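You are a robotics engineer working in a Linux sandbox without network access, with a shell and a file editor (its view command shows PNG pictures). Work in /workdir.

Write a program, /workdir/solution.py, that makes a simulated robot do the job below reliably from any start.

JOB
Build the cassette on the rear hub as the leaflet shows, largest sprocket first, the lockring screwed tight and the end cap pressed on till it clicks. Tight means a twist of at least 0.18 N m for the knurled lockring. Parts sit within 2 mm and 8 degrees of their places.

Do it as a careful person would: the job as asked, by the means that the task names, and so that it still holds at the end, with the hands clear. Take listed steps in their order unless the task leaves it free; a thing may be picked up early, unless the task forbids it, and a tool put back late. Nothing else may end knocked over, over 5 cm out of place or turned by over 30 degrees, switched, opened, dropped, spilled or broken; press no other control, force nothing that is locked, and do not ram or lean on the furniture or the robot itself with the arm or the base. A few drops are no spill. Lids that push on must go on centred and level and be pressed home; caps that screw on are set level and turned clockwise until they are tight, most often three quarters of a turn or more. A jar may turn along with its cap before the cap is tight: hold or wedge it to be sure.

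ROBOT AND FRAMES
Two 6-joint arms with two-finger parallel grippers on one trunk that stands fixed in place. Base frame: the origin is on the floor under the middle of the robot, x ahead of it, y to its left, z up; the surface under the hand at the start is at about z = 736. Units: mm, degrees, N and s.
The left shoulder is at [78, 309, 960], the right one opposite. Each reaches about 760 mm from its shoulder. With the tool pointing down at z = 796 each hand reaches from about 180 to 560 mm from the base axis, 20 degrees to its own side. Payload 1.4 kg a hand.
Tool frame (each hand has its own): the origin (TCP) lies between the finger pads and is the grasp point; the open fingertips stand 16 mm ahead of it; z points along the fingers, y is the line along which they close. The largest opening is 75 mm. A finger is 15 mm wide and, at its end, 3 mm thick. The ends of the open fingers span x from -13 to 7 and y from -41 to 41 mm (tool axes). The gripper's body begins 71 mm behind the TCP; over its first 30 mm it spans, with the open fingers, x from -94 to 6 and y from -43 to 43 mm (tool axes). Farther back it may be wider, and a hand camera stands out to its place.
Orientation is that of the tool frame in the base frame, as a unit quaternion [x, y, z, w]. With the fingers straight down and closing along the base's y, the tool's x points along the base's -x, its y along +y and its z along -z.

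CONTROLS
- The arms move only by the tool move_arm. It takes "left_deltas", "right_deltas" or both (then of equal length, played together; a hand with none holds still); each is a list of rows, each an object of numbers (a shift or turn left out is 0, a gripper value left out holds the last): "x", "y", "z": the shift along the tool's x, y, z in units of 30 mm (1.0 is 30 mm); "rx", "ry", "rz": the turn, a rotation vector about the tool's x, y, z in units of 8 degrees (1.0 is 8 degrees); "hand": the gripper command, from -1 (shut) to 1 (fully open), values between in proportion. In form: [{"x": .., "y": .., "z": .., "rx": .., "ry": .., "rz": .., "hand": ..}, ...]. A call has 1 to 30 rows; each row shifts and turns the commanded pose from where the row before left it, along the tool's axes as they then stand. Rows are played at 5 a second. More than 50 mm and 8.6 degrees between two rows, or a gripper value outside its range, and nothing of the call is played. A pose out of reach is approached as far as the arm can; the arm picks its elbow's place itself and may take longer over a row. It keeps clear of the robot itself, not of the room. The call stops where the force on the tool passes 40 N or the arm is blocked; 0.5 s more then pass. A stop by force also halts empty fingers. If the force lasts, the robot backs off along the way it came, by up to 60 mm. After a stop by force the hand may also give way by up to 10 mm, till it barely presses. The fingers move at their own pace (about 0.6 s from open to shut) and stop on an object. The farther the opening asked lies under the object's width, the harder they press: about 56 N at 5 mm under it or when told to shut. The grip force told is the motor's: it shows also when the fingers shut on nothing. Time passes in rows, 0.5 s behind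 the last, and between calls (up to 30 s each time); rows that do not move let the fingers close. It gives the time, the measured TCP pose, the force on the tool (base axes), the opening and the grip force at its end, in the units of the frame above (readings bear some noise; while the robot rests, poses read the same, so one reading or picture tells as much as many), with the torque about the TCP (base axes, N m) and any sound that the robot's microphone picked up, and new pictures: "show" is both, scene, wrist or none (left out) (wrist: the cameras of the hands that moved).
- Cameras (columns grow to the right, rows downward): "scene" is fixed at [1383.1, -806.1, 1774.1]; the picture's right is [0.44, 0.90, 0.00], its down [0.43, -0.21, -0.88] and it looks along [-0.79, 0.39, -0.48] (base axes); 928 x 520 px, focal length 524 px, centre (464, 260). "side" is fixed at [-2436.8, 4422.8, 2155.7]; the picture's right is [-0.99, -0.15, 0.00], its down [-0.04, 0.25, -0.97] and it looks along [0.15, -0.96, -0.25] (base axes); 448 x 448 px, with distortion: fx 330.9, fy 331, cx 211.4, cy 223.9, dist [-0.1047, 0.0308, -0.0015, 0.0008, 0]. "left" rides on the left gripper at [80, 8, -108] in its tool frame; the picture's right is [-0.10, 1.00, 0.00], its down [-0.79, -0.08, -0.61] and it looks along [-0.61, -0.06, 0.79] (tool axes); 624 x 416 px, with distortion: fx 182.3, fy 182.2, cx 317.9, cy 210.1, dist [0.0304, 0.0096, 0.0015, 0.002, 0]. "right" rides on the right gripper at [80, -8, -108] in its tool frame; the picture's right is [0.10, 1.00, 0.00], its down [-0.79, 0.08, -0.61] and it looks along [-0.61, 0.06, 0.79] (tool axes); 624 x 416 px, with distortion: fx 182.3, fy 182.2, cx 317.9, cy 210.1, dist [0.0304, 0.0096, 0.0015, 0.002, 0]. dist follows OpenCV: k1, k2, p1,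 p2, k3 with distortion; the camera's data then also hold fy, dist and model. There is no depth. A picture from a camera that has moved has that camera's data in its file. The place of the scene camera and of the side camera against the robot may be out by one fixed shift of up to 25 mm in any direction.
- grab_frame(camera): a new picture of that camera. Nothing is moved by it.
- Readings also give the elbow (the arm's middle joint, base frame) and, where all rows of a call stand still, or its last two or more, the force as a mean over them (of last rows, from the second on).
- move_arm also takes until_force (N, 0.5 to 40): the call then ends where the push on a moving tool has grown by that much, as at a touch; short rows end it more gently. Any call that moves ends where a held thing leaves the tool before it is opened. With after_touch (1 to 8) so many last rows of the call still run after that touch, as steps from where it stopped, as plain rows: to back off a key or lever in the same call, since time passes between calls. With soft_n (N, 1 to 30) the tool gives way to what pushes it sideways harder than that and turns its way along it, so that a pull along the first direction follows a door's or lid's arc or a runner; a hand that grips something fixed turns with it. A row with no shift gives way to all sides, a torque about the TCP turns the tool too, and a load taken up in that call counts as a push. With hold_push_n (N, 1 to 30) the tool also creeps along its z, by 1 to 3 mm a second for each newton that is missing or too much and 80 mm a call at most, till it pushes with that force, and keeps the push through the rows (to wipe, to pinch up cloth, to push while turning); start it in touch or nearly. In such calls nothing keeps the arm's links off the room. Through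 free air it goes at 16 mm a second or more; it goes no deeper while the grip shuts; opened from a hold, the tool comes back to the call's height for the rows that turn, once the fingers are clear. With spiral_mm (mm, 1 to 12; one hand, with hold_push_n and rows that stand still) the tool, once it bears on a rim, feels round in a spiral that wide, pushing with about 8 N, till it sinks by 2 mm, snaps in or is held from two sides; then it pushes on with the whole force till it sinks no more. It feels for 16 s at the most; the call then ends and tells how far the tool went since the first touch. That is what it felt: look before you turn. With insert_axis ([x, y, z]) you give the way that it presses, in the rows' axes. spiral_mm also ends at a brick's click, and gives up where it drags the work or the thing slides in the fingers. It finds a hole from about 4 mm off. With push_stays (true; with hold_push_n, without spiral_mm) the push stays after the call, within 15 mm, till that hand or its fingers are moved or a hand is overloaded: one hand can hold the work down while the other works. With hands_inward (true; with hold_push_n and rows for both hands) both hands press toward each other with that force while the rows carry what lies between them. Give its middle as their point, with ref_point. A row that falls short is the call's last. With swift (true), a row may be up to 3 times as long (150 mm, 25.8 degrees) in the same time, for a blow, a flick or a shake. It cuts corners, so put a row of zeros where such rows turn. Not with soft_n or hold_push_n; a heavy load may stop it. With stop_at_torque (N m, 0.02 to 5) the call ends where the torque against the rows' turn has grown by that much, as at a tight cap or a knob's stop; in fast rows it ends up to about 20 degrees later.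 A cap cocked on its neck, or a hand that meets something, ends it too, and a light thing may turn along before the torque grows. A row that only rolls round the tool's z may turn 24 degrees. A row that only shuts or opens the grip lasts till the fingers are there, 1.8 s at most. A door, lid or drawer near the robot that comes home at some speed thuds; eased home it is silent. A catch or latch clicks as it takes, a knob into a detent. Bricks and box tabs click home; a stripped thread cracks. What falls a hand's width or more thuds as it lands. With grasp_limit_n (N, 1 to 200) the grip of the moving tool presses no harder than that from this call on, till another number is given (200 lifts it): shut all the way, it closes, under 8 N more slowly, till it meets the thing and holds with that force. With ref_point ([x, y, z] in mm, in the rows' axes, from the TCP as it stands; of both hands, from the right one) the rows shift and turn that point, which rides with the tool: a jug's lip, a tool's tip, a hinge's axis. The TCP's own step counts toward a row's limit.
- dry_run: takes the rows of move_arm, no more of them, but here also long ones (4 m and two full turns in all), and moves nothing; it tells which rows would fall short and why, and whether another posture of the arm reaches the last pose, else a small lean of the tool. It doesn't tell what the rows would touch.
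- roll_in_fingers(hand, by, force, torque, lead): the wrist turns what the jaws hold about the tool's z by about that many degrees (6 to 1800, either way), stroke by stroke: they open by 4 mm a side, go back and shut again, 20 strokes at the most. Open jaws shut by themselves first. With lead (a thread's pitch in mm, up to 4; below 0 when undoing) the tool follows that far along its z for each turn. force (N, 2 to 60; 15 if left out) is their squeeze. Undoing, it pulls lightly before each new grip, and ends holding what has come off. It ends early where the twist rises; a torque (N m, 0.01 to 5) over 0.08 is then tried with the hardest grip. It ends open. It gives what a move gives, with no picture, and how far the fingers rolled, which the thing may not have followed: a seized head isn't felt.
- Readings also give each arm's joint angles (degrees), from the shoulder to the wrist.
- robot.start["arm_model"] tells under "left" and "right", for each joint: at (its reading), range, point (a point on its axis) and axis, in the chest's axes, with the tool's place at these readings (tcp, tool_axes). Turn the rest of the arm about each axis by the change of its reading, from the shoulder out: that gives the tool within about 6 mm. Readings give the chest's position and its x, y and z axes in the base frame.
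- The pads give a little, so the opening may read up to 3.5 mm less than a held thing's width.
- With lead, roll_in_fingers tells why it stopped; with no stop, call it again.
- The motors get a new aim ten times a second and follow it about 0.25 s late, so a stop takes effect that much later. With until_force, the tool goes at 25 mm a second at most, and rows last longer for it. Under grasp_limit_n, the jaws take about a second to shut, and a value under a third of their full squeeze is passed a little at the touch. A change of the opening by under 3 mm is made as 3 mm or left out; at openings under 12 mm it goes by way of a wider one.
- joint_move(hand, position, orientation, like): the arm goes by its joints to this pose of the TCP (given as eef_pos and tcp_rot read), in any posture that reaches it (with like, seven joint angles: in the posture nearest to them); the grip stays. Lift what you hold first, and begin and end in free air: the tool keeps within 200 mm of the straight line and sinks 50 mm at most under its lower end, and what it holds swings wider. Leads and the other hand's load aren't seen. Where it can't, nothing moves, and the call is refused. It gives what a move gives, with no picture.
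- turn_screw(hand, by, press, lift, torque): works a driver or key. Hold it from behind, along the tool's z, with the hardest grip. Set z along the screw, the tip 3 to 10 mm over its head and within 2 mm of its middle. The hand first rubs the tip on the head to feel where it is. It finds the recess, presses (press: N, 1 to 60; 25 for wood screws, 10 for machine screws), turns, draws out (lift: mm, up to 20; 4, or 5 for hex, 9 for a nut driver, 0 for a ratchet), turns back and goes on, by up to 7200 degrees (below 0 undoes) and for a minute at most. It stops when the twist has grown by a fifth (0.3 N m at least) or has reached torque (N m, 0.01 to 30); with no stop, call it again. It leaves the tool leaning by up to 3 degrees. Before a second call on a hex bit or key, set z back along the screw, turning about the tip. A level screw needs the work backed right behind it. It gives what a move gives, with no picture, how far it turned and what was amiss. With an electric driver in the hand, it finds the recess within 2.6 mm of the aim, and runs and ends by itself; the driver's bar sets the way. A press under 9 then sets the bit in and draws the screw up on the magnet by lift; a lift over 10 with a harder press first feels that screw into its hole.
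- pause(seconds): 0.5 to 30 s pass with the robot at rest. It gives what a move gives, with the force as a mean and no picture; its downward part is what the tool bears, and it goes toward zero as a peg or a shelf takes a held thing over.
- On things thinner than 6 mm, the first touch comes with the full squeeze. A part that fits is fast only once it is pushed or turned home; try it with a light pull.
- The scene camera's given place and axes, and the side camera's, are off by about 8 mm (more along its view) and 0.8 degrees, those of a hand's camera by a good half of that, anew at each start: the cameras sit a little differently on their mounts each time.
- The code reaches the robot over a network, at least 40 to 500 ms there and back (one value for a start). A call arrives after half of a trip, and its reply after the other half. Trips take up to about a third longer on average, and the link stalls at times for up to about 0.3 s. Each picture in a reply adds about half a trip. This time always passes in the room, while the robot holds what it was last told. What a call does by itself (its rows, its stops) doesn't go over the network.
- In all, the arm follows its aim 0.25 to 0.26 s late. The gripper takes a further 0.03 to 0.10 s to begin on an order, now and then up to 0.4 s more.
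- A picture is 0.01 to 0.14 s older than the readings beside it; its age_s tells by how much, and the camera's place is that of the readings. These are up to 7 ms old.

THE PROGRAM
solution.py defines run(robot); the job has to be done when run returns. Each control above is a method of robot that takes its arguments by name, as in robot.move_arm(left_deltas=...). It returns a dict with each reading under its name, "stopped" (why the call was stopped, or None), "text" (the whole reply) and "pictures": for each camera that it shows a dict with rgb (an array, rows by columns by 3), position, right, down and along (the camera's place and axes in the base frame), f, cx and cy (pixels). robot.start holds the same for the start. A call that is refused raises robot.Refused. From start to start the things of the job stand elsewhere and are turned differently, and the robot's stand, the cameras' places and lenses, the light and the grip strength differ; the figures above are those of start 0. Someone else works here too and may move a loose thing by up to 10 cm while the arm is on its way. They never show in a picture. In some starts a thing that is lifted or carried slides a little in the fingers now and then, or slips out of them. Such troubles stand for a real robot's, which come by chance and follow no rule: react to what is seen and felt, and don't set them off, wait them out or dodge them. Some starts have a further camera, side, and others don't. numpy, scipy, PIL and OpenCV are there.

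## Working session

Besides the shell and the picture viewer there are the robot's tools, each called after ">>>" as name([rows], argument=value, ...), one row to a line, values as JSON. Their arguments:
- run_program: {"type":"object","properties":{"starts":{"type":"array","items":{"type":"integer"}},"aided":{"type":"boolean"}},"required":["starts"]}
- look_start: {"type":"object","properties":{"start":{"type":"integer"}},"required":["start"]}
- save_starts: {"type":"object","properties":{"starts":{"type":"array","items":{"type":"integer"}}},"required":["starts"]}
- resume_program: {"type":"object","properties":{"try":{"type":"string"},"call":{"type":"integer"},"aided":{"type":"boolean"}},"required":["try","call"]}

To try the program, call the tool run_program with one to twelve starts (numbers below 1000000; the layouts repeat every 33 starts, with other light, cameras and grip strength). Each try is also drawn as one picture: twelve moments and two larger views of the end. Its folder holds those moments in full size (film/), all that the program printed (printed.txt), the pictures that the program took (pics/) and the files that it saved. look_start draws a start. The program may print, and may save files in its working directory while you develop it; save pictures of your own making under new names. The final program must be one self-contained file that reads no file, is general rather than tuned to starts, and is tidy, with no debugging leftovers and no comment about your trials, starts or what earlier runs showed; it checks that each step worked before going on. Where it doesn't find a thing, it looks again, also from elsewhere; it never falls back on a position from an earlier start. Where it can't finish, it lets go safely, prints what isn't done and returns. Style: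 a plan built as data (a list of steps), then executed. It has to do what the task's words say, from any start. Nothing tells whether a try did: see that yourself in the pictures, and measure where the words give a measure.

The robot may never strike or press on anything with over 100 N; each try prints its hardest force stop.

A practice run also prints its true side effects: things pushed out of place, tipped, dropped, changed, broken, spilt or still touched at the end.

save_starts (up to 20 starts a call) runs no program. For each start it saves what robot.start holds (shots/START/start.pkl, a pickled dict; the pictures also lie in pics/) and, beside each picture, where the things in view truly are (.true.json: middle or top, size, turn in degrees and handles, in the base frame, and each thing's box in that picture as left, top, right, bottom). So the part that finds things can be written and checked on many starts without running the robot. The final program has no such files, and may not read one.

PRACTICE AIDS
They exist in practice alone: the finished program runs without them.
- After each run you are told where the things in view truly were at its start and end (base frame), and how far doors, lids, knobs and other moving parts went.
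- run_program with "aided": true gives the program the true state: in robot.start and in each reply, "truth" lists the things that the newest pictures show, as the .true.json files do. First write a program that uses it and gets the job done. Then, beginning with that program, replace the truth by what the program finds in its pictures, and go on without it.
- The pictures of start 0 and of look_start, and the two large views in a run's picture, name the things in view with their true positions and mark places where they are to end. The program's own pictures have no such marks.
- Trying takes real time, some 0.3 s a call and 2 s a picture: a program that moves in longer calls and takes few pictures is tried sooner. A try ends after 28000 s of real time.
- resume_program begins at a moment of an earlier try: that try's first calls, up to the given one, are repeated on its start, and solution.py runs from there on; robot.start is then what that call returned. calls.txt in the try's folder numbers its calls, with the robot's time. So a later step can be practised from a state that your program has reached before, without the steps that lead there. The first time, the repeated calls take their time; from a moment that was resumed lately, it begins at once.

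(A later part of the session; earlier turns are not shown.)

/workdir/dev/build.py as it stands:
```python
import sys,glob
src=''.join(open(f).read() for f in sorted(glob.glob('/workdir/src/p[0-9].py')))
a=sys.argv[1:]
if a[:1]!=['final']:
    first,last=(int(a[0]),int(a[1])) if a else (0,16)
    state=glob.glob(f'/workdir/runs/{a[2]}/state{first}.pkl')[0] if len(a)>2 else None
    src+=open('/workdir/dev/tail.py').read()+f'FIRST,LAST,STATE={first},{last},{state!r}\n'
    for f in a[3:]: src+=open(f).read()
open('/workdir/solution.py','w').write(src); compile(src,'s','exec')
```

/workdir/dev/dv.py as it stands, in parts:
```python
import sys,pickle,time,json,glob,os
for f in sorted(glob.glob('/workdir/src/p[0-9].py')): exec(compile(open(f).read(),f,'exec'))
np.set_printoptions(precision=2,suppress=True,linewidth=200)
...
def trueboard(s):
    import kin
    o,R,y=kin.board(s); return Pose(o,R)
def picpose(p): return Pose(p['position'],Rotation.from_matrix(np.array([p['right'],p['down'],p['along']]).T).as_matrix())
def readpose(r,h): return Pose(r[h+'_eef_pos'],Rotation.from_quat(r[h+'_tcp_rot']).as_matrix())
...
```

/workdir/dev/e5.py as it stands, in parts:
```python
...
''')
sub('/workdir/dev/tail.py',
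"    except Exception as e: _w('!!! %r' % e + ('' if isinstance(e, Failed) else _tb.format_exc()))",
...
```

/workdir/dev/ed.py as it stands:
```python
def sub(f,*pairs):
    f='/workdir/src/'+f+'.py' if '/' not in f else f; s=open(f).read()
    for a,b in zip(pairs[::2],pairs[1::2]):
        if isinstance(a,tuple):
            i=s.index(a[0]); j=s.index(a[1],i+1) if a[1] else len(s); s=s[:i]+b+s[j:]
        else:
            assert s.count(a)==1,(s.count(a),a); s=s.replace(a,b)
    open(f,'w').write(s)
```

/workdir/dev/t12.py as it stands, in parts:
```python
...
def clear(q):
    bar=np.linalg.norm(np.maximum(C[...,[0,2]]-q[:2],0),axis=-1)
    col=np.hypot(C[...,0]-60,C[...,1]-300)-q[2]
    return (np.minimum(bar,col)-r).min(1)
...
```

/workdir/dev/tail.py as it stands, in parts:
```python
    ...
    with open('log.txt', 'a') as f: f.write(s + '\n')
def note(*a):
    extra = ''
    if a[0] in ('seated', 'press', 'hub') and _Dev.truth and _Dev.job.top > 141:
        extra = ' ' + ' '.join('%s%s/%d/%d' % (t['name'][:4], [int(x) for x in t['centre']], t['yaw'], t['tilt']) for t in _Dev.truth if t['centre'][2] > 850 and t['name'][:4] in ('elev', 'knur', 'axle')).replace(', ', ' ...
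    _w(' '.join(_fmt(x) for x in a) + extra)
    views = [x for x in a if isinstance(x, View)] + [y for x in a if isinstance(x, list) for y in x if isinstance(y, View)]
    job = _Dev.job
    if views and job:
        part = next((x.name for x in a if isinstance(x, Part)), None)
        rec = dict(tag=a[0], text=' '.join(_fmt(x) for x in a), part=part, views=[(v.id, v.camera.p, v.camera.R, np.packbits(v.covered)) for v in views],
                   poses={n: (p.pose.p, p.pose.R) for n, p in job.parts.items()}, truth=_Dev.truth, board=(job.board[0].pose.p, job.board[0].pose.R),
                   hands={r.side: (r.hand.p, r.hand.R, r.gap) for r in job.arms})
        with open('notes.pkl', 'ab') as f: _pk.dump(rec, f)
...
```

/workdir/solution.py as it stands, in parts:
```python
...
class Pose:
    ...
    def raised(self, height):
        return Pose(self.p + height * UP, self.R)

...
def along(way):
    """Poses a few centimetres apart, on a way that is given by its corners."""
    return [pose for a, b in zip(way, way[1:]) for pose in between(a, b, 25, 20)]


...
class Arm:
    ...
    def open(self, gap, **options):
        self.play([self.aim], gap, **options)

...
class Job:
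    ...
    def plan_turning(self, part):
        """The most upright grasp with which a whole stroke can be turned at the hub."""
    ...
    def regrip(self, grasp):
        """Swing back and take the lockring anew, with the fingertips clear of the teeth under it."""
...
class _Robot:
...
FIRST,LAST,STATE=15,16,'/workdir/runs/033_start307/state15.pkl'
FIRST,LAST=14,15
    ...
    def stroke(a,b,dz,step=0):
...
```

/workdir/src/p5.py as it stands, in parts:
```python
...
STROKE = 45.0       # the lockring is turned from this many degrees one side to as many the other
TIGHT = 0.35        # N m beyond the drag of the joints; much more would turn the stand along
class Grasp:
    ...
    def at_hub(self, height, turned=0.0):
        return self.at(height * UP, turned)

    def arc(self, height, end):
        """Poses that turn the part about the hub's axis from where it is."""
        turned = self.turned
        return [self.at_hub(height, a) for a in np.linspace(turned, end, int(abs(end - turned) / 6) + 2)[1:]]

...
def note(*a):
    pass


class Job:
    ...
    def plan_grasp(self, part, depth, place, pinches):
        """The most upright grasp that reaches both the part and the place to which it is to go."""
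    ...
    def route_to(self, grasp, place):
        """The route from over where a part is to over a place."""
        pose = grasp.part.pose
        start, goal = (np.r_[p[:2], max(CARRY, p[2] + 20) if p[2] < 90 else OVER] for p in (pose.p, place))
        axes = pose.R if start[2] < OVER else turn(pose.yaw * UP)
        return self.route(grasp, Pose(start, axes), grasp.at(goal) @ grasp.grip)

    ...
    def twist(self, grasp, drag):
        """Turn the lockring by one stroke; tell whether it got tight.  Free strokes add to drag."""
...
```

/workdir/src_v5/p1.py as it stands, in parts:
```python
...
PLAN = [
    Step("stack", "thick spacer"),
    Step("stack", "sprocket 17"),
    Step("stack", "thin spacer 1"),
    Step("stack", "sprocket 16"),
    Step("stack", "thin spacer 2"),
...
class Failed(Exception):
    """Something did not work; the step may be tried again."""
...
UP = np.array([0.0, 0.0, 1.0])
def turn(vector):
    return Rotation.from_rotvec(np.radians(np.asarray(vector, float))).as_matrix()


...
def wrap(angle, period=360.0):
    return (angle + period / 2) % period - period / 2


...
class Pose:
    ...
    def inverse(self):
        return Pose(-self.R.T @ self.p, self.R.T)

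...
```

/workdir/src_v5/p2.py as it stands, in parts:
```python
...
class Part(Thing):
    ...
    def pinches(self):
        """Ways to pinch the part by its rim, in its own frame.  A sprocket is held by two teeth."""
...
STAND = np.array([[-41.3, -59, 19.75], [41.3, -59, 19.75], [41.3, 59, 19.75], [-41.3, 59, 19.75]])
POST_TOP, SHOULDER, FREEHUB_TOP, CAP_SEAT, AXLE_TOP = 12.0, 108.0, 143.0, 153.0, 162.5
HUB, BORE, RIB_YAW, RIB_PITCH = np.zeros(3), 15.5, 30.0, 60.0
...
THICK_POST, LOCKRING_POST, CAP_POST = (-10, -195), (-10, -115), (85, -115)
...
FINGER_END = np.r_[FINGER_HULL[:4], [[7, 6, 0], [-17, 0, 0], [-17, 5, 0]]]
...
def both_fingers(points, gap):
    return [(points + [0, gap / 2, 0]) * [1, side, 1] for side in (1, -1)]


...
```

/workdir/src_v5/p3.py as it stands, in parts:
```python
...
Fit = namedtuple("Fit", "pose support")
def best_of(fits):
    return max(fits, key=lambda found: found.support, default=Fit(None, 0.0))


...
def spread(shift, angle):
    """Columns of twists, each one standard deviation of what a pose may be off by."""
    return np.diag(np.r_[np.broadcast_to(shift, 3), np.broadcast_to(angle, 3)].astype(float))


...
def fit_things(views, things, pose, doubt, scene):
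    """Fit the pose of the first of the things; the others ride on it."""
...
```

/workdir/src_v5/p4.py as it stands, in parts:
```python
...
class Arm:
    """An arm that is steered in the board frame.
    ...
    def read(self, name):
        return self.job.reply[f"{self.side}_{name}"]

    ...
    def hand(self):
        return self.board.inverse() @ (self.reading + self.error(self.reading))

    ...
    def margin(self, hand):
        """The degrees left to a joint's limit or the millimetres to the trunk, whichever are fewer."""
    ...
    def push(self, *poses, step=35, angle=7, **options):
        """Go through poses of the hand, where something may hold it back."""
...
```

```bash
cd /workdir; cp -r src src_v6; cd dev; cat > /tmp/e.py <<'EOF'
from ed import sub
sub('p2',
'''    """A loose part.  Its origin lies on its axis, in the face on which it rests."""

    def __init__(self, name, shape, post, radius, height, teeth=0, yaw=0):
        super().__init__(shape, Pose(post, turn(yaw * UP)))
        self.name, self.radius, self.height, self.teeth = name, radius, height, teeth
        self.post, self.flat = np.array(post, float), height < 5
''',
'''    """A loose part.  Its origin lies on its axis, in the face on which it rests.

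    A part with a key goes on the hub at that yaw, or a whole number of ribs from it.
    """

    def __init__(self, name, shape, post, radius, height, teeth=0, yaw=0, key=None):
        super().__init__(shape, Pose(post, turn(yaw * UP)))
        self.name, self.radius, self.height, self.teeth = name, radius, height, teeth
        self.post, self.flat, self.key = np.array(post, float), height < 5, key
''',
'teeth, yaw=23 * teeth - 90)','teeth, yaw=23 * teeth - 90, key=RIB_YAW)',
'(*LOCKRING_POST, 13), 19.5, 8)','(*LOCKRING_POST, 13), 19.5, 8, key=0)')
sub('p5',
'''                keyed = part.teeth and not place[:2].any()
                for yaw in np.arange(RIB_YAW, 360, RIB_PITCH) if''',
'''                keyed = part.key is not None and not place[:2].any()
                for yaw in np.arange(part.key, 360, RIB_PITCH) if''',
'''                break
        aside = np.r_[arm.hand.R[:, 1], 0, 0, 0]
''','''                break
        if part.pose.lean > 7:
            raise Failed(f"the {part.name} has swung in the fingers")
        aside = np.r_[arm.hand.R[:, 1], 0, 0, 0]
''')
EOF
PYTHONPATH=. python /tmp/e.py; grep -A40 '^== step 14' ../runs/033_start305/log.txt | grep -E '^grasp|^entry|^closed'; grep -B12 -A3 '^twists' ../runs/033_start305/log.txt | cut -c1-230;  grep -h '^twists' ../runs/033_*/log.txt
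```

```text
grasp lockring right tilt 30
closed 37.20 39.00 43.50 [0.9 0.9 0.4 0.1 -0.2 0.1]
entry 0 [-0.5 -0.5 159.5] 0.66 163.50
grasp lockring left tilt 30
   c649 t676 l 15r  p[503.5 6.6 920.9] F[-5.8 4.9 -2.0] M[-0.02, 0.02, -0.03] g49.2/0  
look left #230 0.60 [0.1 -0.2 0.7 -0.1 -0.1 0.0]
look right #231 0.58 [-0.2 0.2 0.3 -0.0 -0.0 -0.0]
seated lockring (#230,#231) 0.69 [0.6 0.1 -0.2 -0.7 0.6 -0.0]
   c652 t678 l 4r  p[501.4 8.5 910.5] F[4.4 -5.4 0.8] M[0.04, 0.06, -0.01] g49.2/0  
   c653 t679 l 1r  p[502.2 7.9 911.5] F[-0.1 0.8 -1.8] M[-0.03, 0.06, -0.03] g49.2/0  
   c654 t680 l 1r {'grasp_limit_n': 200} p[502.9 8.1 911.4] F[5.2 -3.4 1.7] M[-0.06, -0.01, -0.01] g37.4/42  
regrip 146.05 146.74 149.51
   c655 t682 l 17r {'stop_at_torque': 0.25} p[503.1 11.3 912.3] F[-3.4 2.6 -0.4] M[0.06, -0.1, -0.1] g37.4/42 stopped in row 5 (left hand): the torque grew by the amount asked; the commanded pose is now the measured one stopped in
   c656 t683 l 1r  p[502.1 8.8 912.6] F[-5.0 5.8 -4.4] M[-0.41, -0.05, 0.39] g37.4/42  
   c657 t684 l 1r  p[502.3 9.0 913.0] F[2.7 -3.7 0.3] M[-0.04, 0.04, 0.74] g37.4/42  
   c658 t685 l 1r  p[503.2 8.9 913.3] F[3.7 -3.4 0.4] M[-0.1, 0.03, 0.68] g37.6/43  
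twists (0.31,0.66,0.60) 0.08
   c659 t686 l 1r  p[502.3 8.8 914.0] F[6.3 -3.7 1.1] M[0.05, 0.06, 0.07] g48.6/0  
   c660 t688 l 9r  p[404.9 230.0 949.5] F[2.9 0.0 1.3] M[0.01, -0.01, 0.05] g48.6/0  
   c661 t689 r 3r  p[392.9 -194.9 941.3] F[-2.4 -1.4 -0.9] M[-0.01, -0.03, 0.02] g49.2/0  
twists (0.11,0.41,0.34,0.44) 0.08
twists (0.16,0.30,0.35,0.47) 0.05
twists (0.16,0.29,0.35,0.36,0.42) 0.06
twists (0.29,0.37,0.36) 0.07
twists (0.31,0.66,0.60) 0.08
twists (0.15,0.24,0.30,0.40,0.48) 0.08
twists (0.22,0.22,0.30,0.34,0.30,0.27) 0.07
twists (0.24,0.23,0.42,0.46) 0.06
twists (0.21,0.28,0.34,0.44,0.46) 0.06
twists (0.26,0.27,0.39,0.42) 0.07
twists (0.24,0.26,0.30,0.32,0.39,0.48) 0.07
twists (0.16,0.35,0.29,0.36,0.42) 0.06
```

```bash
cd /workdir/runs; for d in 033_*; do echo $d $(grep -A12 '^twists' $d/log.txt | grep -E '^hub' | cut -d' ' -f3-) $(grep -B1 '^twists' $d/log.txt | head -1 | grep -o 'F\[.*') ; done; grep -B8 '^twists' 033_start308/log.txt | cut -c1-120
```

```text
033_start300 0.52 [ 0.27 0.09 0. 0. 0. -0.62] F[4.2 0.4 1.1] M[-0.19, 0.03, 0.52] g37.4/56
033_start301 0.54 [-0.17 -0.2 0. 0. 0. 1.26] F[-7.2 -3.0 -2.6] M[0.03, -0.08, 0.52] g37.0/54
033_start302 0.60 [0.06 0.18 0. 0. 0. 0.42] F[0.9 -3.8 2.8] M[0.16, -0.08, 0.48] g37.2/42 head pan, tilt: [14.2, 61.1]
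033_start303 0.57 [ 0.24 -0.19 0. 0. 0. 1.02] F[-0.1 -1.7 -0.7] M[0.14, 0.0, 0.43] g37.4/44
033_start305 0.51 [-0.12 0.32 0. 0. 0. -3.24] F[3.7 -3.4 0.4] M[-0.1, 0.03, 0.68] g37.6/43
033_start306 0.59 [ 1.51 -1.41 0. 0. 0. -1.04] F[5.4 -1.2 -0.4] M[-0.24, 0.04, 0.56] g37.1/60
033_start307 0.55 [-2.73 2.04 0. 0. 0. -2.79] F[-5.0 0.3 -3.5] M[0.17, -0.16, 0.34] g37.2/60
033_start308 0.56 [-0.95 0.57 0. 0. 0. 0.07] F[3.6 -5.5 2.5] M[0.22, 0.06, 0.52] g37.2/55
033_start311 0.59 [-0.05 0.04 0. 0. 0. 0.57] F[-5.0 2.2 -1.6] M[0.08, -0.01, 0.52] g37.1/54
033_start312 0.60 [ 0.18 -0.27 0. 0. 0. -0.25] F[5.0 -3.4 3.7] M[0.31, 0.04, 0.49] g37.1/51
033_start313 0.55 [-0.26 0.05 0. 0. 0. 1.16] F[0.7 -1.6 0.4] M[0.05, 0.05, 0.55] g37.1/57
033_start314 0.54 [-0.54 -0.15 0. 0. 0. -0.13] F[4.4 -6.1 1.3] M[0.16, -0.03, 0.48] g37.2/40
   c633 t707 l 1r  p[470.4 50.4 915.0] F[-3.9 1.9 -1.6] M[-0.04, 0.01, 0.01] g49.3/0  
   c634 t708 l 1r {'grasp_limit_n': 200} p[469.7 51.7 915.3] F[-2.1 2.1 0.3] M[0.05, 0.03, 0.04] g37.2/44  
regrip 146.05 148.46 149.28
   c635 t710 l 16r {'stop_at_torque': 0.25} p[470.8 53.1 915.2] F[-1.2 0.3 -0.6] M[0.04, 0.01, -0.07] g37.2/44 stopped i
   c636 t711 l 3r  p[471.8 56.0 915.4] F[4.2 -7.1 0.8] M[0.54, -0.11, 0.3] g37.2/55  
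   c637 t712 l 1r  p[471.4 56.5 915.2] F[3.5 -6.8 1.4] M[0.44, -0.12, 0.29] g37.2/55  
   c638 t713 l 1r  p[471.3 56.5 915.0] F[-6.1 -1.0 -0.9] M[0.38, -0.2, 0.48] g37.2/55  
   c639 t714 l 1r  p[471.5 56.4 915.3] F[3.6 -5.5 2.5] M[0.22, 0.06, 0.52] g37.2/55  
twists (0.24,0.23,0.42,0.46) 0.06
```

```bash
cd /workdir/dev; cat > /tmp/e.py <<'EOF'
from ed import sub
sub('p5',
('    def arc(self, height, end):','    @property\n    def turned'),
'''    def arc(self, height, end, step):
        """Poses that turn the part about the hub's axis from where it is."""
        angles = np.linspace(self.turned, end, int(abs(end - self.turned) / step) + 2)
        return [self.at_hub(height, angle) for angle in angles[1:]]

''',
'grasp.arc(self.top + 9, STROKE)','grasp.arc(self.top + 9, STROKE, 6)',
('    def twist(self, grasp, drag):','    # ---- the steps of the plan'),
'''    def twist(self, grasp, drag):
        """Turn the lockring by one stroke; tell whether it got tight.  Free strokes add to drag."""
        arm, height = grasp.arm, grasp.height
        path = grasp.arc(height - 1.5, -STROKE, 3.3) + [grasp.at_hub(height + 1, -STROKE)]
        if not arm.push(*path, stop_at_torque=0.25):
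            drag.append(arm.read("moment")[2])
            return False
        # The hand bears down on the ring while it tightens it, so that the stand stays put.
        twists = [0]
        for turned in grasp.turned - np.arange(0, 25, 2):
            arm.push(grasp.at_hub(height - 8, turned), step=3)
            twists.append(arm.read("moment")[2] - np.median(drag))
            if np.mean(twists[-2:]) > TIGHT:
                break
        arm.push(grasp.at_hub(height + 1, grasp.turned))
        note("twists", twists, np.median(drag))
        return np.mean(twists[-2:]) > 0.7 * TIGHT

''')
EOF
PYTHONPATH=. python /tmp/e.py; python build.py 14 16 033_start307
```

```text
(no output)
```

>>> resume_program(try="033_start307", call=679, aided=true)

```text
start 307: the program ran to its end; ended at 1215 s after 192 calls; force stops 0; side effects: none; picture: runs/044_start307/film.png
truly, at the start (base frame, mm): thick spacer middle [470.0, -121.0, 760.0], turned -93.0 degrees; seventeen tooth sprocket middle [597.0, 358.0, 758.0], turned -62.0 degrees; thin spacer middle [379.0, -37.0, 759.0], turned -93.0 degrees; sixteen tooth sprocket middle [405.0, 368.0, 758.0], turned -85.0 degrees; thin spacer middle [375.0, -116.0, 759.0], turned -93.0 degrees; fifteen tooth sprocket middle [496.0, 273.0, 758.0], turned -108.0 degrees; thin spacer middle [371.0, -196.0, 759.0], turned -93.0 degrees; fourteen tooth sprocket middle [396.0, 188.0, 758.0], turned -131.0 degrees; thin spacer middle [466.0, -201.0, 759.0], turned -93.0 degrees; thirteen tooth sprocket middle [587.0, 178.0, 758.0], turned -154.0 degrees; thin spacer middle [560.0, -206.0, 759.0], turned -93.0 degrees; twelve tooth sprocket middle [501.0, 363.0, 758.0], turned -177.0 degrees; thin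 spacer middle [565.0, -126.0, 759.0], turned -93.0 degrees; eleven tooth sprocket middle [400.0, 278.0, 758.0], turned 160.0 degrees; knurled lockring middle [474.0, -42.0, 760.0], turned -3.0 degrees; axle end cap middle [569.0, -46.0, 760.0], turned -3.0 degrees
truly, at the end (base frame, mm): seventeen tooth sprocket middle [490.0, 73.0, 859.0], turned -93.0 degrees; sixteen tooth sprocket middle [490.0, 73.0, 864.0], turned -93.0 degrees; thin spacer middle [490.0, 73.0, 886.0], turned -82.0 degrees; fifteen tooth sprocket middle [490.0, 73.0, 869.0], turned -153.0 degrees; fourteen tooth sprocket middle [490.0, 73.0, 874.0], turned -153.0 degrees; thin spacer middle [490.0, 72.0, 881.0], turned -71.0 degrees; thirteen tooth sprocket middle [490.0, 73.0, 879.0], turned -154.0 degrees; twelve tooth sprocket middle [490.0, 73.0, 883.0], turned 146.0 degrees; thin spacer middle [490.0, 72.0, 876.0], turned -70.0 degrees; eleven tooth sprocket middle [490.0, 73.0, 888.0], turned 145.0 degrees; knurled lockring middle [490.0, 73.0, 891.0], turned -29.0 degrees; axle end cap middle [490.0, 73.0, 906.0], turned 10.0 degrees; freehub stand middle [490.0, 73.0, 827.0], turned -93.0 degrees; cassette kit board middle [480.0, 73.0, 757.0], turned -93.0 degrees; folded blue t-shirt middle [639.0, -403.0, 785.0], turned -93.0 degrees; folded blue t-shirt middle [641.0, -402.0, 764.0], turned -92.0 degrees
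The cassette is built, the lockring is tight and the end cap has clicked on.
```

```bash
cd /workdir/runs; f=044_start307/log.txt; grep -E '^grasp|^!!|^hub ' $f | cut -c1-150; grep '^seated' $f | grep -o 'elev.*' | tr '\n' ' '; grep -B12 '^twists' $f | cut -c1-150
```

```text
hub (#0,#1) 0.59 [ 0.12 -0.09  0.    0.    0.   -0.15] elev[490,73,888]/147/0
grasp lockring right tilt 35
grasp lockring left tilt 20
hub (#39,#40) 0.56 [ 0.22 -0.08  0.    0.    0.   -2.55] elev[490,73,888]/145/0 knur[490,73,891]/-29/0
grasp end cap right tilt 35
elev[490,73,888]/147/0 knur[490,73,894]/-2/0 elev[490,73,888]/147/0 knur[490,73,894]/-92/0 elev[490,73,888]/147/0 knur[490,73,894]/178/0 elev[490,73,888]/147/0 knur[490,73,893]/88/0 elev[490,73,888]/147/0 knur[490,73,893]/-2/0 elev[490,73,888]/147/0 knur[490,73,893]/-91/0 elev[490,73,889]/147/0 knur[490,73,892]/178/0 elev[490,73,889]/147/0 knur[490,73,892]/89/0 elev[490,73,889]/147/0 knur[490,73,892]/-1/0 elev[490,72,889]/147/0 knur[490,73,892]/-92/0 elev[490,72,889]/147/0 knur[490,73,891]/178/0 elev[490,72,889]/147/0 knur[490,73,891]/88/0 elev[490,73,888]/145/0 knur[490,73,891]/-1/0 elev[490,73,888]/145/0 knur[490,73,891]/-29/0 elev[490,73,888]/145/0 knur[490,73,891]/-29/0 axle[490,73,906]/10/0    c812 t1142 l 1r  p[487.5 74.2 908.9] F[-3.7 2.1 -1.2] M[-0.03, 0.01, 0.01] g49.1/0  
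   c813 t1143 l 1r {'grasp_limit_n': 200} p[486.8 75.1 908.3] F[3.9 -2.5 1.0] M[0.01, 0.0, 0.0] g37.2/48  
regrip 146.05 146.47 149.24
   c814 t1147 l 29r {'stop_at_torque': 0.25} p[486.3 76.4 907.7] F[2.3 -1.0 1.2] M[-0.12, 0.02, -0.08] g37.2/49 stopped in row 7 (left hand): the torq
   c815 t1149 l 5r  p[487.3 79.3 905.0] F[0.1 -6.0 11.0] M[0.44, -0.02, 0.14] g37.2/48  
   c816 t1150 l 1r  p[487.2 79.0 904.7] F[0.3 -2.7 12.5] M[0.12, -0.07, 0.25] g37.2/48  
   c817 t1151 l 1r  p[487.2 79.4 904.6] F[1.9 -4.7 11.3] M[0.27, -0.06, 0.29] g37.2/49  
   c818 t1152 l 1r  p[487.3 79.4 904.5] F[-6.6 -0.8 9.0] M[0.26, -0.11, 0.36] g37.2/48  
   c819 t1153 l 1r  p[487.1 79.5 904.5] F[0.9 -4.6 11.6] M[0.24, -0.03, 0.38] g37.2/48  
   c820 t1154 l 1r  p[487.0 79.5 904.5] F[1.0 -3.4 11.3] M[0.24, 0.01, 0.46] g37.2/48  
   c821 t1155 l 1r  p[487.0 79.6 904.1] F[-6.9 -0.3 8.8] M[0.11, -0.09, 0.46] g37.2/48  
   c822 t1156 l 3r  p[487.2 79.2 906.3] F[1.6 -1.9 -0.1] M[-0.19, 0.07, -0.05] g37.2/48  
twists (0,0.07,0.18,0.22,0.29,0.31,0.39,0.39) 0.07
```

```bash
cd /workdir/runs; for d in 033_start300 033_start314 034_start305 039_start307 040_start307 041_start307 042_start307 043_start307 044_start307; do echo $d $(stat -c %y $d/film.png | cut -c1-19) $(stat -c %y $d/raw/0.pkl | cut -c1-19); done; ls 044_start307; tail -3 044_start307/calls.txt | cut -c1-200; nproc
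```

```text
033_start300 1970-01-01 00:00:00 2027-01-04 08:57:01
033_start314 1970-01-01 00:00:00 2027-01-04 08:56:57
034_start305 1970-01-01 00:00:00 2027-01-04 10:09:45
039_start307 1970-01-01 00:00:00 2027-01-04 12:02:40
040_start307 1970-01-01 00:00:00 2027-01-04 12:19:21
041_start307 1970-01-01 00:00:00 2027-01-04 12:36:18
042_start307 1970-01-01 00:00:00 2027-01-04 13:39:14
043_start307 1970-01-01 00:00:00 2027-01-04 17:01:33
044_start307 1970-01-01 00:00:00 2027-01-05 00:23:35
calls.txt
film
film.png
log.txt
notes.pkl
pics
printed.txt
raw
solution.py
state14.pkl
state15.pkl
869 1210.1 s grab_frame
870 1212.9 s move_arm
871 1215.2 s move_arm
2
```

```bash
cd /workdir/dev; cat > /tmp/e.py <<'EOF'
from ed import sub
sub('p5',
('STROKE = 45.0 ','\n\nclass Grasp'),
'''STROKE = 44.0       # the lockring is turned from this many degrees one side to as many the other
FREE_STROKES = 12   # these run it down to just short of its seat, a good three turns deep
TIGHT = 0.35        # N m beyond the drag of the joints; the job asks for 0.18
''',
('    def twist(self, grasp, drag):','    # ---- the steps of the plan'),
'''    def spin(self, grasp):
        """Turn the lockring by one stroke; tell whether it ran freely."""
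        path = grasp.arc(grasp.height - 1.5, -STROKE, 5) + [grasp.at_hub(grasp.height + 1, -STROKE)]
        return not grasp.arm.push(*path, stop_at_torque=0.25)

    def tighten(self, grasp, drag):
        """Ease the lockring home in small steps; tell whether it got tight within the stroke.

        The hand bears down as the twist grows, so that the stand does not turn along.
        """
        arm, height, twists = grasp.arm, grasp.height, [0] * 8
        for pose in grasp.arc(height - 1.5, -STROKE - 18, 2):
            arm.push(pose.raised(-20 * max(0, np.mean(twists[-2:]))))
            twists.append(arm.read("moment")[2] - drag)
            tight = np.mean(twists[-2:]) > TIGHT or np.mean(twists[-8:]) > 0.8 * TIGHT
            if tight:
                print(f"The lockring took a twist of {max(twists):.2f} N m.")
                break
        arm.push(grasp.at_hub(height + 1, grasp.turned))
        note("twists", twists[8:], drag)
        return tight

''',
('        for _ in range(25):\n            self.regrip','            grasp.arm.open(grasp.width + 10)\n            if tight'),
'''        for stroke in range(FREE_STROKES + 8):
            self.regrip(grasp)
            if stroke < FREE_STROKES and self.spin(grasp):
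                drag.append(grasp.arm.read("moment")[2])
            else:
                tight = self.tighten(grasp, np.median(drag))
''',
'grasp, drag = self.plan_turning(part), [0.1]','grasp, drag, tight = self.plan_turning(part), [0.1], False',
'for attempt, wiggle in enumerate(([], [], loops)):','for wiggle in ([], [], loops):',
'note("entry", attempt,','note("entry", len(wiggle),',
'best = (cost, pose, azimuth, distance, aside, tilt)','best = (cost, pose)',
'note("watch", best[0], best[2:])','note("watch", best[0])',
)
EOF
PYTHONPATH=. python /tmp/e.py
cat > build.py <<'EOF'
import sys,glob,ast,re
src=''.join(open(f).read() for f in sorted(glob.glob('/workdir/src/p[0-9].py')))
a=sys.argv[1:]
if a[:1]!=['final']:
    first,last=(int(a[0]),int(a[1])) if a else (0,16)
    state=glob.glob(f'/workdir/runs/{a[2]}/state{first}.pkl')[0] if len(a)>2 else None
    src+=open('/workdir/dev/tail.py').read()+f'FIRST,LAST,STATE={first},{last},{state!r}\n'
    for f in a[3:]: src+=open(f).read()
else:
    src=src.replace('def note(*a):\n    pass\n\n\n','')
    drop=set()
    for n in ast.walk(ast.parse(src)):
        if isinstance(n,ast.Expr) and isinstance(n.value,ast.Call) and getattr(n.value.func,'id','')=='note': drop|=set(range(n.lineno,n.end_lineno+1))
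    src=''.join(l for i,l in enumerate(src.splitlines(True),1) if i not in drop)
    assert 'note(' not in src
open('/workdir/solution.py','w').write(src); compile(src,'s','exec')
EOF
cat > lint.py <<'EOF'
import ast,builtins,symtable,re
src=open('/workdir/solution.py').read();t=ast.parse(src)
for i,l in enumerate(src.splitlines(),1):
    if len(l)>120 or l!=l.rstrip(): print('long',i,len(l),l.strip())
loads={n.id for n in ast.walk(t) if isinstance(n,ast.Name) and isinstance(n.ctx,ast.Load)}
attrs={n.attr for n in ast.walk(t) if isinstance(n,ast.Attribute) and isinstance(n.ctx,ast.Load)}
top=symtable.symtable(src,'s','exec');G={s.get_name() for s in top.get_symbols() if s.is_assigned() or s.is_imported()}
print('unused globals',G-loads)
def walk(tb):
    for s in tb.get_symbols():
        if s.is_global() and s.is_referenced() and s.get_name() not in G and not hasattr(builtins,s.get_name()): print('undefined',tb.get_name(),s.get_name())
    for c in tb.get_children(): walk(c)
walk(top)
for f in ast.walk(t):
    if isinstance(f,ast.FunctionDef):
        L={n.id for n in ast.walk(f) if isinstance(n,ast.Name) and isinstance(n.ctx,ast.Load)}
        S={n.id for n in ast.walk(f) if isinstance(n,ast.Name) and isinstance(n.ctx,ast.Store)}|{a.arg for a in f.args.args}
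        if S-L-{'_','self'}: print('unused in',f.name,S-L-{'_','self'})
        if f.name not in loads|attrs and not f.name.startswith('__'): print('uncalled',f.name)
print('unused attrs',{n.attr for n in ast.walk(t) if isinstance(n,ast.Attribute) and isinstance(n.ctx,ast.Store)}-attrs)
EOF
python build.py final; python lint.py; wc -l ../solution.py
```

```text
long 1011 129 found = Fit(best_of(fit_things(views, [part], pose, spread(0.3, 0.5), self.scene) for pose in turns).pose, found.support)
long 1052 123 ends = hand(np.concatenate(both_fingers(FINGER_END, grasp.width + 2) + both_fingers(FINGER_END, grasp.width + 10)))
long 1058 123 return min(np.min(apart), (abs(ends) - STAND[2]).max(1).min(), ends[:, 2].min() - min(0, grasp.part.pose.p[2]) + 3)
long 1069 131 cost = abs(tilt - (15 if depth > 3 else 20)) + (off / 9) ** 2 + (wrap(pinch.heading + yaw - to_place) / 5) ** 2
long 1074 126 for demand, (_, arm, pinch, tilt, yaw) in [*itertools.product((1, 0.3), upright), *itertools.product([0.2], options)]:
long 1225 122 for arm, aside, lean, toward in itertools.product(self.arms, range(-90, 91, 30), (20, 35, 50), range(0, 360, 45)):
unused globals {'run'}
uncalled run
uncalled screw_on
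uncalled press_on
unused attrs set()
1466 ../solution.py
```

```bash
cd /workdir/dev; cat > /tmp/e.py <<'EOF'
from ed import sub
sub('p5',
'''        found = Fit(best_of(fit_things(views, [part], pose, spread(0.3, 0.5), self.scene) for pose in turns).pose, found.support)
''','''        turned = best_of(fit_things(views, [part], pose, spread(0.3, 0.5), self.scene) for pose in turns)
''',
'''found.pose.p, found.pose.lean)
        return found
''','''found.pose.p, found.pose.lean)
        return Fit(turned.pose, found.support)
''',
'''        ends = hand(np.concatenate(both_fingers(FINGER_END, grasp.width + 2) + both_fingers(FINGER_END, grasp.width + 10)))
''','''        ends = hand(np.reshape([both_fingers(FINGER_END, grasp.width + more) for more in (2, 10)], (-1, 3)))
''',
'''        return min(np.min(apart), (abs(ends) - STAND[2]).max(1).min(), ends[:, 2].min() - min(0, grasp.part.pose.p[2]) + 3)
''','''        floor = min(0, grasp.part.pose.p[2]) - 3
        return min(np.min(apart), (abs(ends) - STAND[2]).max(1).min(), ends[:, 2].min() - floor)
''',
'''                    cost = abs(tilt - (15 if depth > 3 else 20)) + (off / 9) ** 2 + (wrap(pinch.heading + yaw - to_place) / 5) ** 2
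                    cost += (50 * axes[2, 1]) ** 2 + 5 * pinch.play
''','''                    cost = abs(tilt - (15 if depth > 3 else 20)) + (50 * axes[2, 1]) ** 2 + 5 * pinch.play
                    cost += (off / 9) ** 2 + (wrap(pinch.heading + yaw - to_place) / 5) ** 2
''',
'''        for demand, (_, arm, pinch, tilt, yaw) in [*itertools.product((1, 0.3), upright), *itertools.product([0.2], options)]:
''','''        rounds = [*itertools.product((1, 0.3), upright), *itertools.product([0.2], options)]
        for demand, (_, arm, pinch, tilt, yaw) in rounds:
''',
'''        for arm, aside, lean, toward in itertools.product(self.arms, range(-90, 91, 30), (20, 35, 50), range(0, 360, 45)):
''','''        choices = itertools.product(self.arms, range(-90, 91, 30), (20, 35, 50), range(0, 360, 45))
        for arm, aside, lean, toward in choices:
''')
EOF
PYTHONPATH=. python /tmp/e.py; python build.py final; python lint.py; cat tplan2.py; head -20 dv.py
```

```text
unused globals {'run'}
uncalled run
uncalled screw_on
uncalled press_on
unused attrs set()
from dv import *
class R: pass
log=[];T=[]
import dv; dv.note=lambda *a: log.append(a)
Arm.move=lambda self,*p,**k: None
B=[trueboard(s) for s in range(33)];print('yaw',min(b.yaw for b in B),max(b.yaw for b in B),'z',min(b.p[2] for b in B),max(b.p[2] for b in B))
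def one(b):
    r=R();r.start=pickle.load(open(f'/workdir/shots/0/start.pkl','rb'));job=Job(r)
    for a in job.arms: a.belief[:4]=b;a.mount=readpose(r.start,a.side).inverse()@picpose(r.start["pictures"][a.side])
    out=[];fail=[]
    for st in PLAN:
        part=job.parts[st.part];log.clear()
        try:
            g=job.plan_grasp(part,7,FREEHUB_TOP*UP,part.pinches());over=g.at_hub(AXLE_TOP+24)
            ro=job.route_to(g,FREEHUB_TOP*UP);job.watch(job.other(g.arm),ro+[over.raised(-70)],g.width+10)
            out.append((log[0][4],not log[-1][2]))
            if st.part=='lockring': job.plan_turning(part)
        except Failed as e: fail.append(str(e)[10:])
        job.built.append(part)
    return f"{b} {min(o[0] for o in out)}-{max(o[0] for o in out)} X{sum(o[1] for o in out)} {fail or ''}"
from multiprocessing import Pool
print(*Pool().map(one,[(x,y,z,w) for x,y,z in((496,127,743),(496,127,762),(500,155,750),(520,140,750),(540,100,745),(560,0,745),(520,-120,745),(345,100,762),(360,-100,762)) for w in(-6,7)]),sep="\n")
import sys,pickle,time,json,glob,os
for f in sorted(glob.glob('/workdir/src/p[0-9].py')): exec(compile(open(f).read(),f,'exec'))
np.set_printoptions(precision=2,suppress=True,linewidth=200)
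def draw(view,sets,sc=3,crop=(0,0,624,416),g=.7,text='',mask=False):
    rgb=view.rgb.copy()
    if mask: rgb[view.covered>0,1]//=2
    rgb=np.pad(rgb[::-1,::-1,::-1],((200,200),(200,200),(0,0)))
    im=rgb[crop[1]+200:crop[3]+200,crop[0]+200:crop[2]+200]
    im=cv2.resize(im,None,fx=sc,fy=sc,interpolation=cv2.INTER_CUBIC); im=(255*(im/255.)**g).astype(np.uint8)
    for P,col in sets:
        for u in ((np.array([623,415])-view.project(P[:,:3])-crop[:2]+.5)*sc-.5):
            if np.abs(u).max()<5000: cv2.circle(im,(int(u[0]*8),int(u[1]*8)),6,col,-1,cv2.LINE_AA,3)
    cv2.putText(im,text,(3,14),0,.5,(0,255,255))
    return im
def around(view,p,w,h):
    u=np.clip(np.array([623,415])-view.project(np.array(p,float)),0,[623,415]).astype(int); return (u[0]-w//2,u[1]-h//2,u[0]+w//2,u[1]+h//2)
def mont(ims,cols,out='/workdir/v/a.png'):
    ims=list(ims)
    while len(ims)%cols: ims.append(ims[0]*0)
    cv2.imwrite(out,np.vstack([np.hstack(ims[i:i+cols]) for i in range(0,len(ims),cols)]))
```

```bash
cd /workdir/dev; cat > t30.py <<'EOF'
from dv import *
class R: pass
log=[]
import dv; dv.note=lambda *a: log.append(a)
Arm.move=lambda self,*p,**k: None
st=pickle.load(open(f'/workdir/shots/0/start.pkl','rb'))
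def one(b):
    r=R();r.start=st;job=Job(r)
    for a in job.arms: a.belief[:4]=b;a.mount=readpose(r.start,a.side).inverse()@picpose(r.start["pictures"][a.side])
    job.built+=[job.parts[s.part] for s in PLAN[:14]];job.top=143.45
    part=job.parts['lockring'];o=''
    for key in (0,None):
        part.key=key;log.clear()
        try:
            g=job.plan_grasp(part,3.5,FREEHUB_TOP*UP,part.pinches());job.route_to(g,FREEHUB_TOP*UP);o+=' %d'%log[0][4]
        except Failed as e: o+=' '+str(e)
    g=job.plan_turning(part)
    return '%d,%d:%s m%d'%(b[0],b[1],o,g.arm.margin(g.at_hub(136,-62)))
B=[trueboard(s) for s in range(33)]
print(*[one((*b.p,b.yaw)) for b in B],sep=' | ')
print(*[one((x,y,z,w)) for x,y,z in((496,127,743),(500,155,750),(520,140,750),(540,100,745),(560,0,745),(520,-120,745),(345,100,762),(360,-100,762)) for w in(-6,7)],sep=' | ')
EOF
time OMP_NUM_THREADS=1 timeout 500 python t30.py
```

```text
502,-6: 25 25 m21 | 492,30: 30 30 m20 | 436,93: 30 30 m29 | 441,127: 35 35 m29 | 505,-78: 20 20 m19 | 402,83: 25 25 m29 | 421,149: 35 35 m32 | 407,73: 25 25 m28 | 508,17: 30 30 m22 | 481,92: 35 35 m20 | 489,73: 35 35 m23 | 474,54: 30 30 m23 | 436,152: 40 40 m30 | 504,-107: 20 20 m22 | 480,71: 35 35 m19 | 495,126: 45 45 m19 | 475,43: 30 30 m22 | 491,51: 35 35 m18 | 489,29: 30 30 m21 | 470,29: 25 25 m20 | 462,28: 25 25 m22 | 428,-56: 20 15 m26 | 437,51: 25 25 m23 | 409,72: 25 25 m28 | 525,16: 35 35 m26 | 492,4: 25 25 m26 | 394,82: 25 20 m32 | 394,47: 25 20 m27 | 484,-80: 20 20 m22 | 475,66: 30 30 m21 | 509,-67: 25 25 m21 | 476,52: 30 30 m21 | 476,-23: 20 20 m24
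496,127: 45 45 m22 | 496,127: 45 45 m22 | 500,155: 45 45 m22 | 500,155: 45 45 m22 | 520,140: 45 45 m22 | 520,140: 45 45 m22 | 540,100: 45 45 m20 | 540,100: 45 45 m20 | 560,0: 35 35 m23 | 560,0: 35 35 m23 | 520,-120: 20 20 m22 | 520,-120: 20 20 m22 | 345,100: 25 20 m33 | 345,100: 25 20 m33 | 360,-100: 20 15 m32 | 360,-100: 15 15 m32
real	0m17.028s
user	0m16.363s
sys	0m0.459s
```

```bash
cd /workdir; cp solution.py final_a.py; cp -r src src_v7; grep -n "def spin" -A75 solution.py | sed -n 1,66p
```

```text
1321:    def spin(self, grasp):
1322-        """Turn the lockring by one stroke; tell whether it ran freely."""
1323-        path = grasp.arc(grasp.height - 1.5, -STROKE, 5) + [grasp.at_hub(grasp.height + 1, -STROKE)]
1324-        return not grasp.arm.push(*path, stop_at_torque=0.25)
1325-
1326-    def tighten(self, grasp, drag):
1327-        """Ease the lockring home in small steps; tell whether it got tight within the stroke.
1328-
1329-        The hand bears down as the twist grows, so that the stand does not turn along.
1330-        """
1331-        arm, height, twists = grasp.arm, grasp.height, [0] * 8
1332-        for pose in grasp.arc(height - 1.5, -STROKE - 18, 2):
1333-            arm.push(pose.raised(-20 * max(0, np.mean(twists[-2:]))))
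1334-            twists.append(arm.read("moment")[2] - drag)
1335-            tight = np.mean(twists[-2:]) > TIGHT or np.mean(twists[-8:]) > 0.8 * TIGHT
1336-            if tight:
1337-                print(f"The lockring took a twist of {max(twists):.2f} N m.")
1338-                break
1339-        arm.push(grasp.at_hub(height + 1, grasp.turned))
1340-        return tight
1341-
1342-    # ---- the steps of the plan
1343-
1344-    def stack(self, part):
1345-        if not (part.near(HUB, 3) and part.pose.p[2] < self.top + 1.5):
1346-            if not part.near(part.post, 6) or part.pose.lean > 10:
1347-                self.tidy(part)
1348-                self.locate(part)
1349-            grasp = self.fetch(part, np.clip(FREEHUB_TOP - self.top + part.height / 2 - 2.5, 3.5, 7))
1350-            fingertips = -grasp.grip.inverse()(FINGERTIP)[2]
1351-            self.thread(grasp, FREEHUB_TOP, self.top + max(0, fingertips - 3 * bool(part.teeth)))
1352-            self.let_go(grasp, OVER - grasp.height)
1353-        if self.height_on_hub(part, self.top) > self.top + 1.5:
1354-            raise Failed(f"the {part.name} did not go all the way down")
1355-        self.built.append(part)
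1356-        self.top += part.height
1357-
1358-    def screw_on(self, part):
1359-        if not part.near(HUB, 3):
1360-            grasp = self.fetch(part, 3.5)
1361-            self.thread(grasp, AXLE_TOP + 5, self.top + 4)
1362-            self.let_go(grasp, OVER - grasp.height)
1363-        grasp, drag, tight = self.plan_turning(part), [0.1], False
1364-        self.withdraw()
1365-        grasp.arm.move(grasp.at_hub(AXLE_TOP + 12), gap=grasp.width + 10)
1366-        self.look(grasp.arm)
1367-        grasp.arm.move(grasp.at_hub(self.top + 14), step=10)
1368-        for stroke in range(FREE_STROKES + 8):
1369-            self.regrip(grasp)
1370-            if stroke < FREE_STROKES and self.spin(grasp):
1371-                drag.append(grasp.arm.read("moment")[2])
1372-            else:
1373-                tight = self.tighten(grasp, np.median(drag))
1374-            grasp.arm.open(grasp.width + 10)
1375-            if tight:
1376-                break
1377-        self.withdraw()
1378-        self.find_hub()
1379-        if self.height_on_hub(part, self.top) > self.top + 1.7 or not tight:
1380-            raise Failed("the lockring is not tight on the sprockets")
1381-        self.built.append(part)
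1382-
1383-    def press_on(self, part):
1384-        if part.near(HUB, 3):
1385-            grasp = self.plan_grasp(part, 6, part.pose.p, part.pinches())
1386-            self.take_hold(grasp)
```

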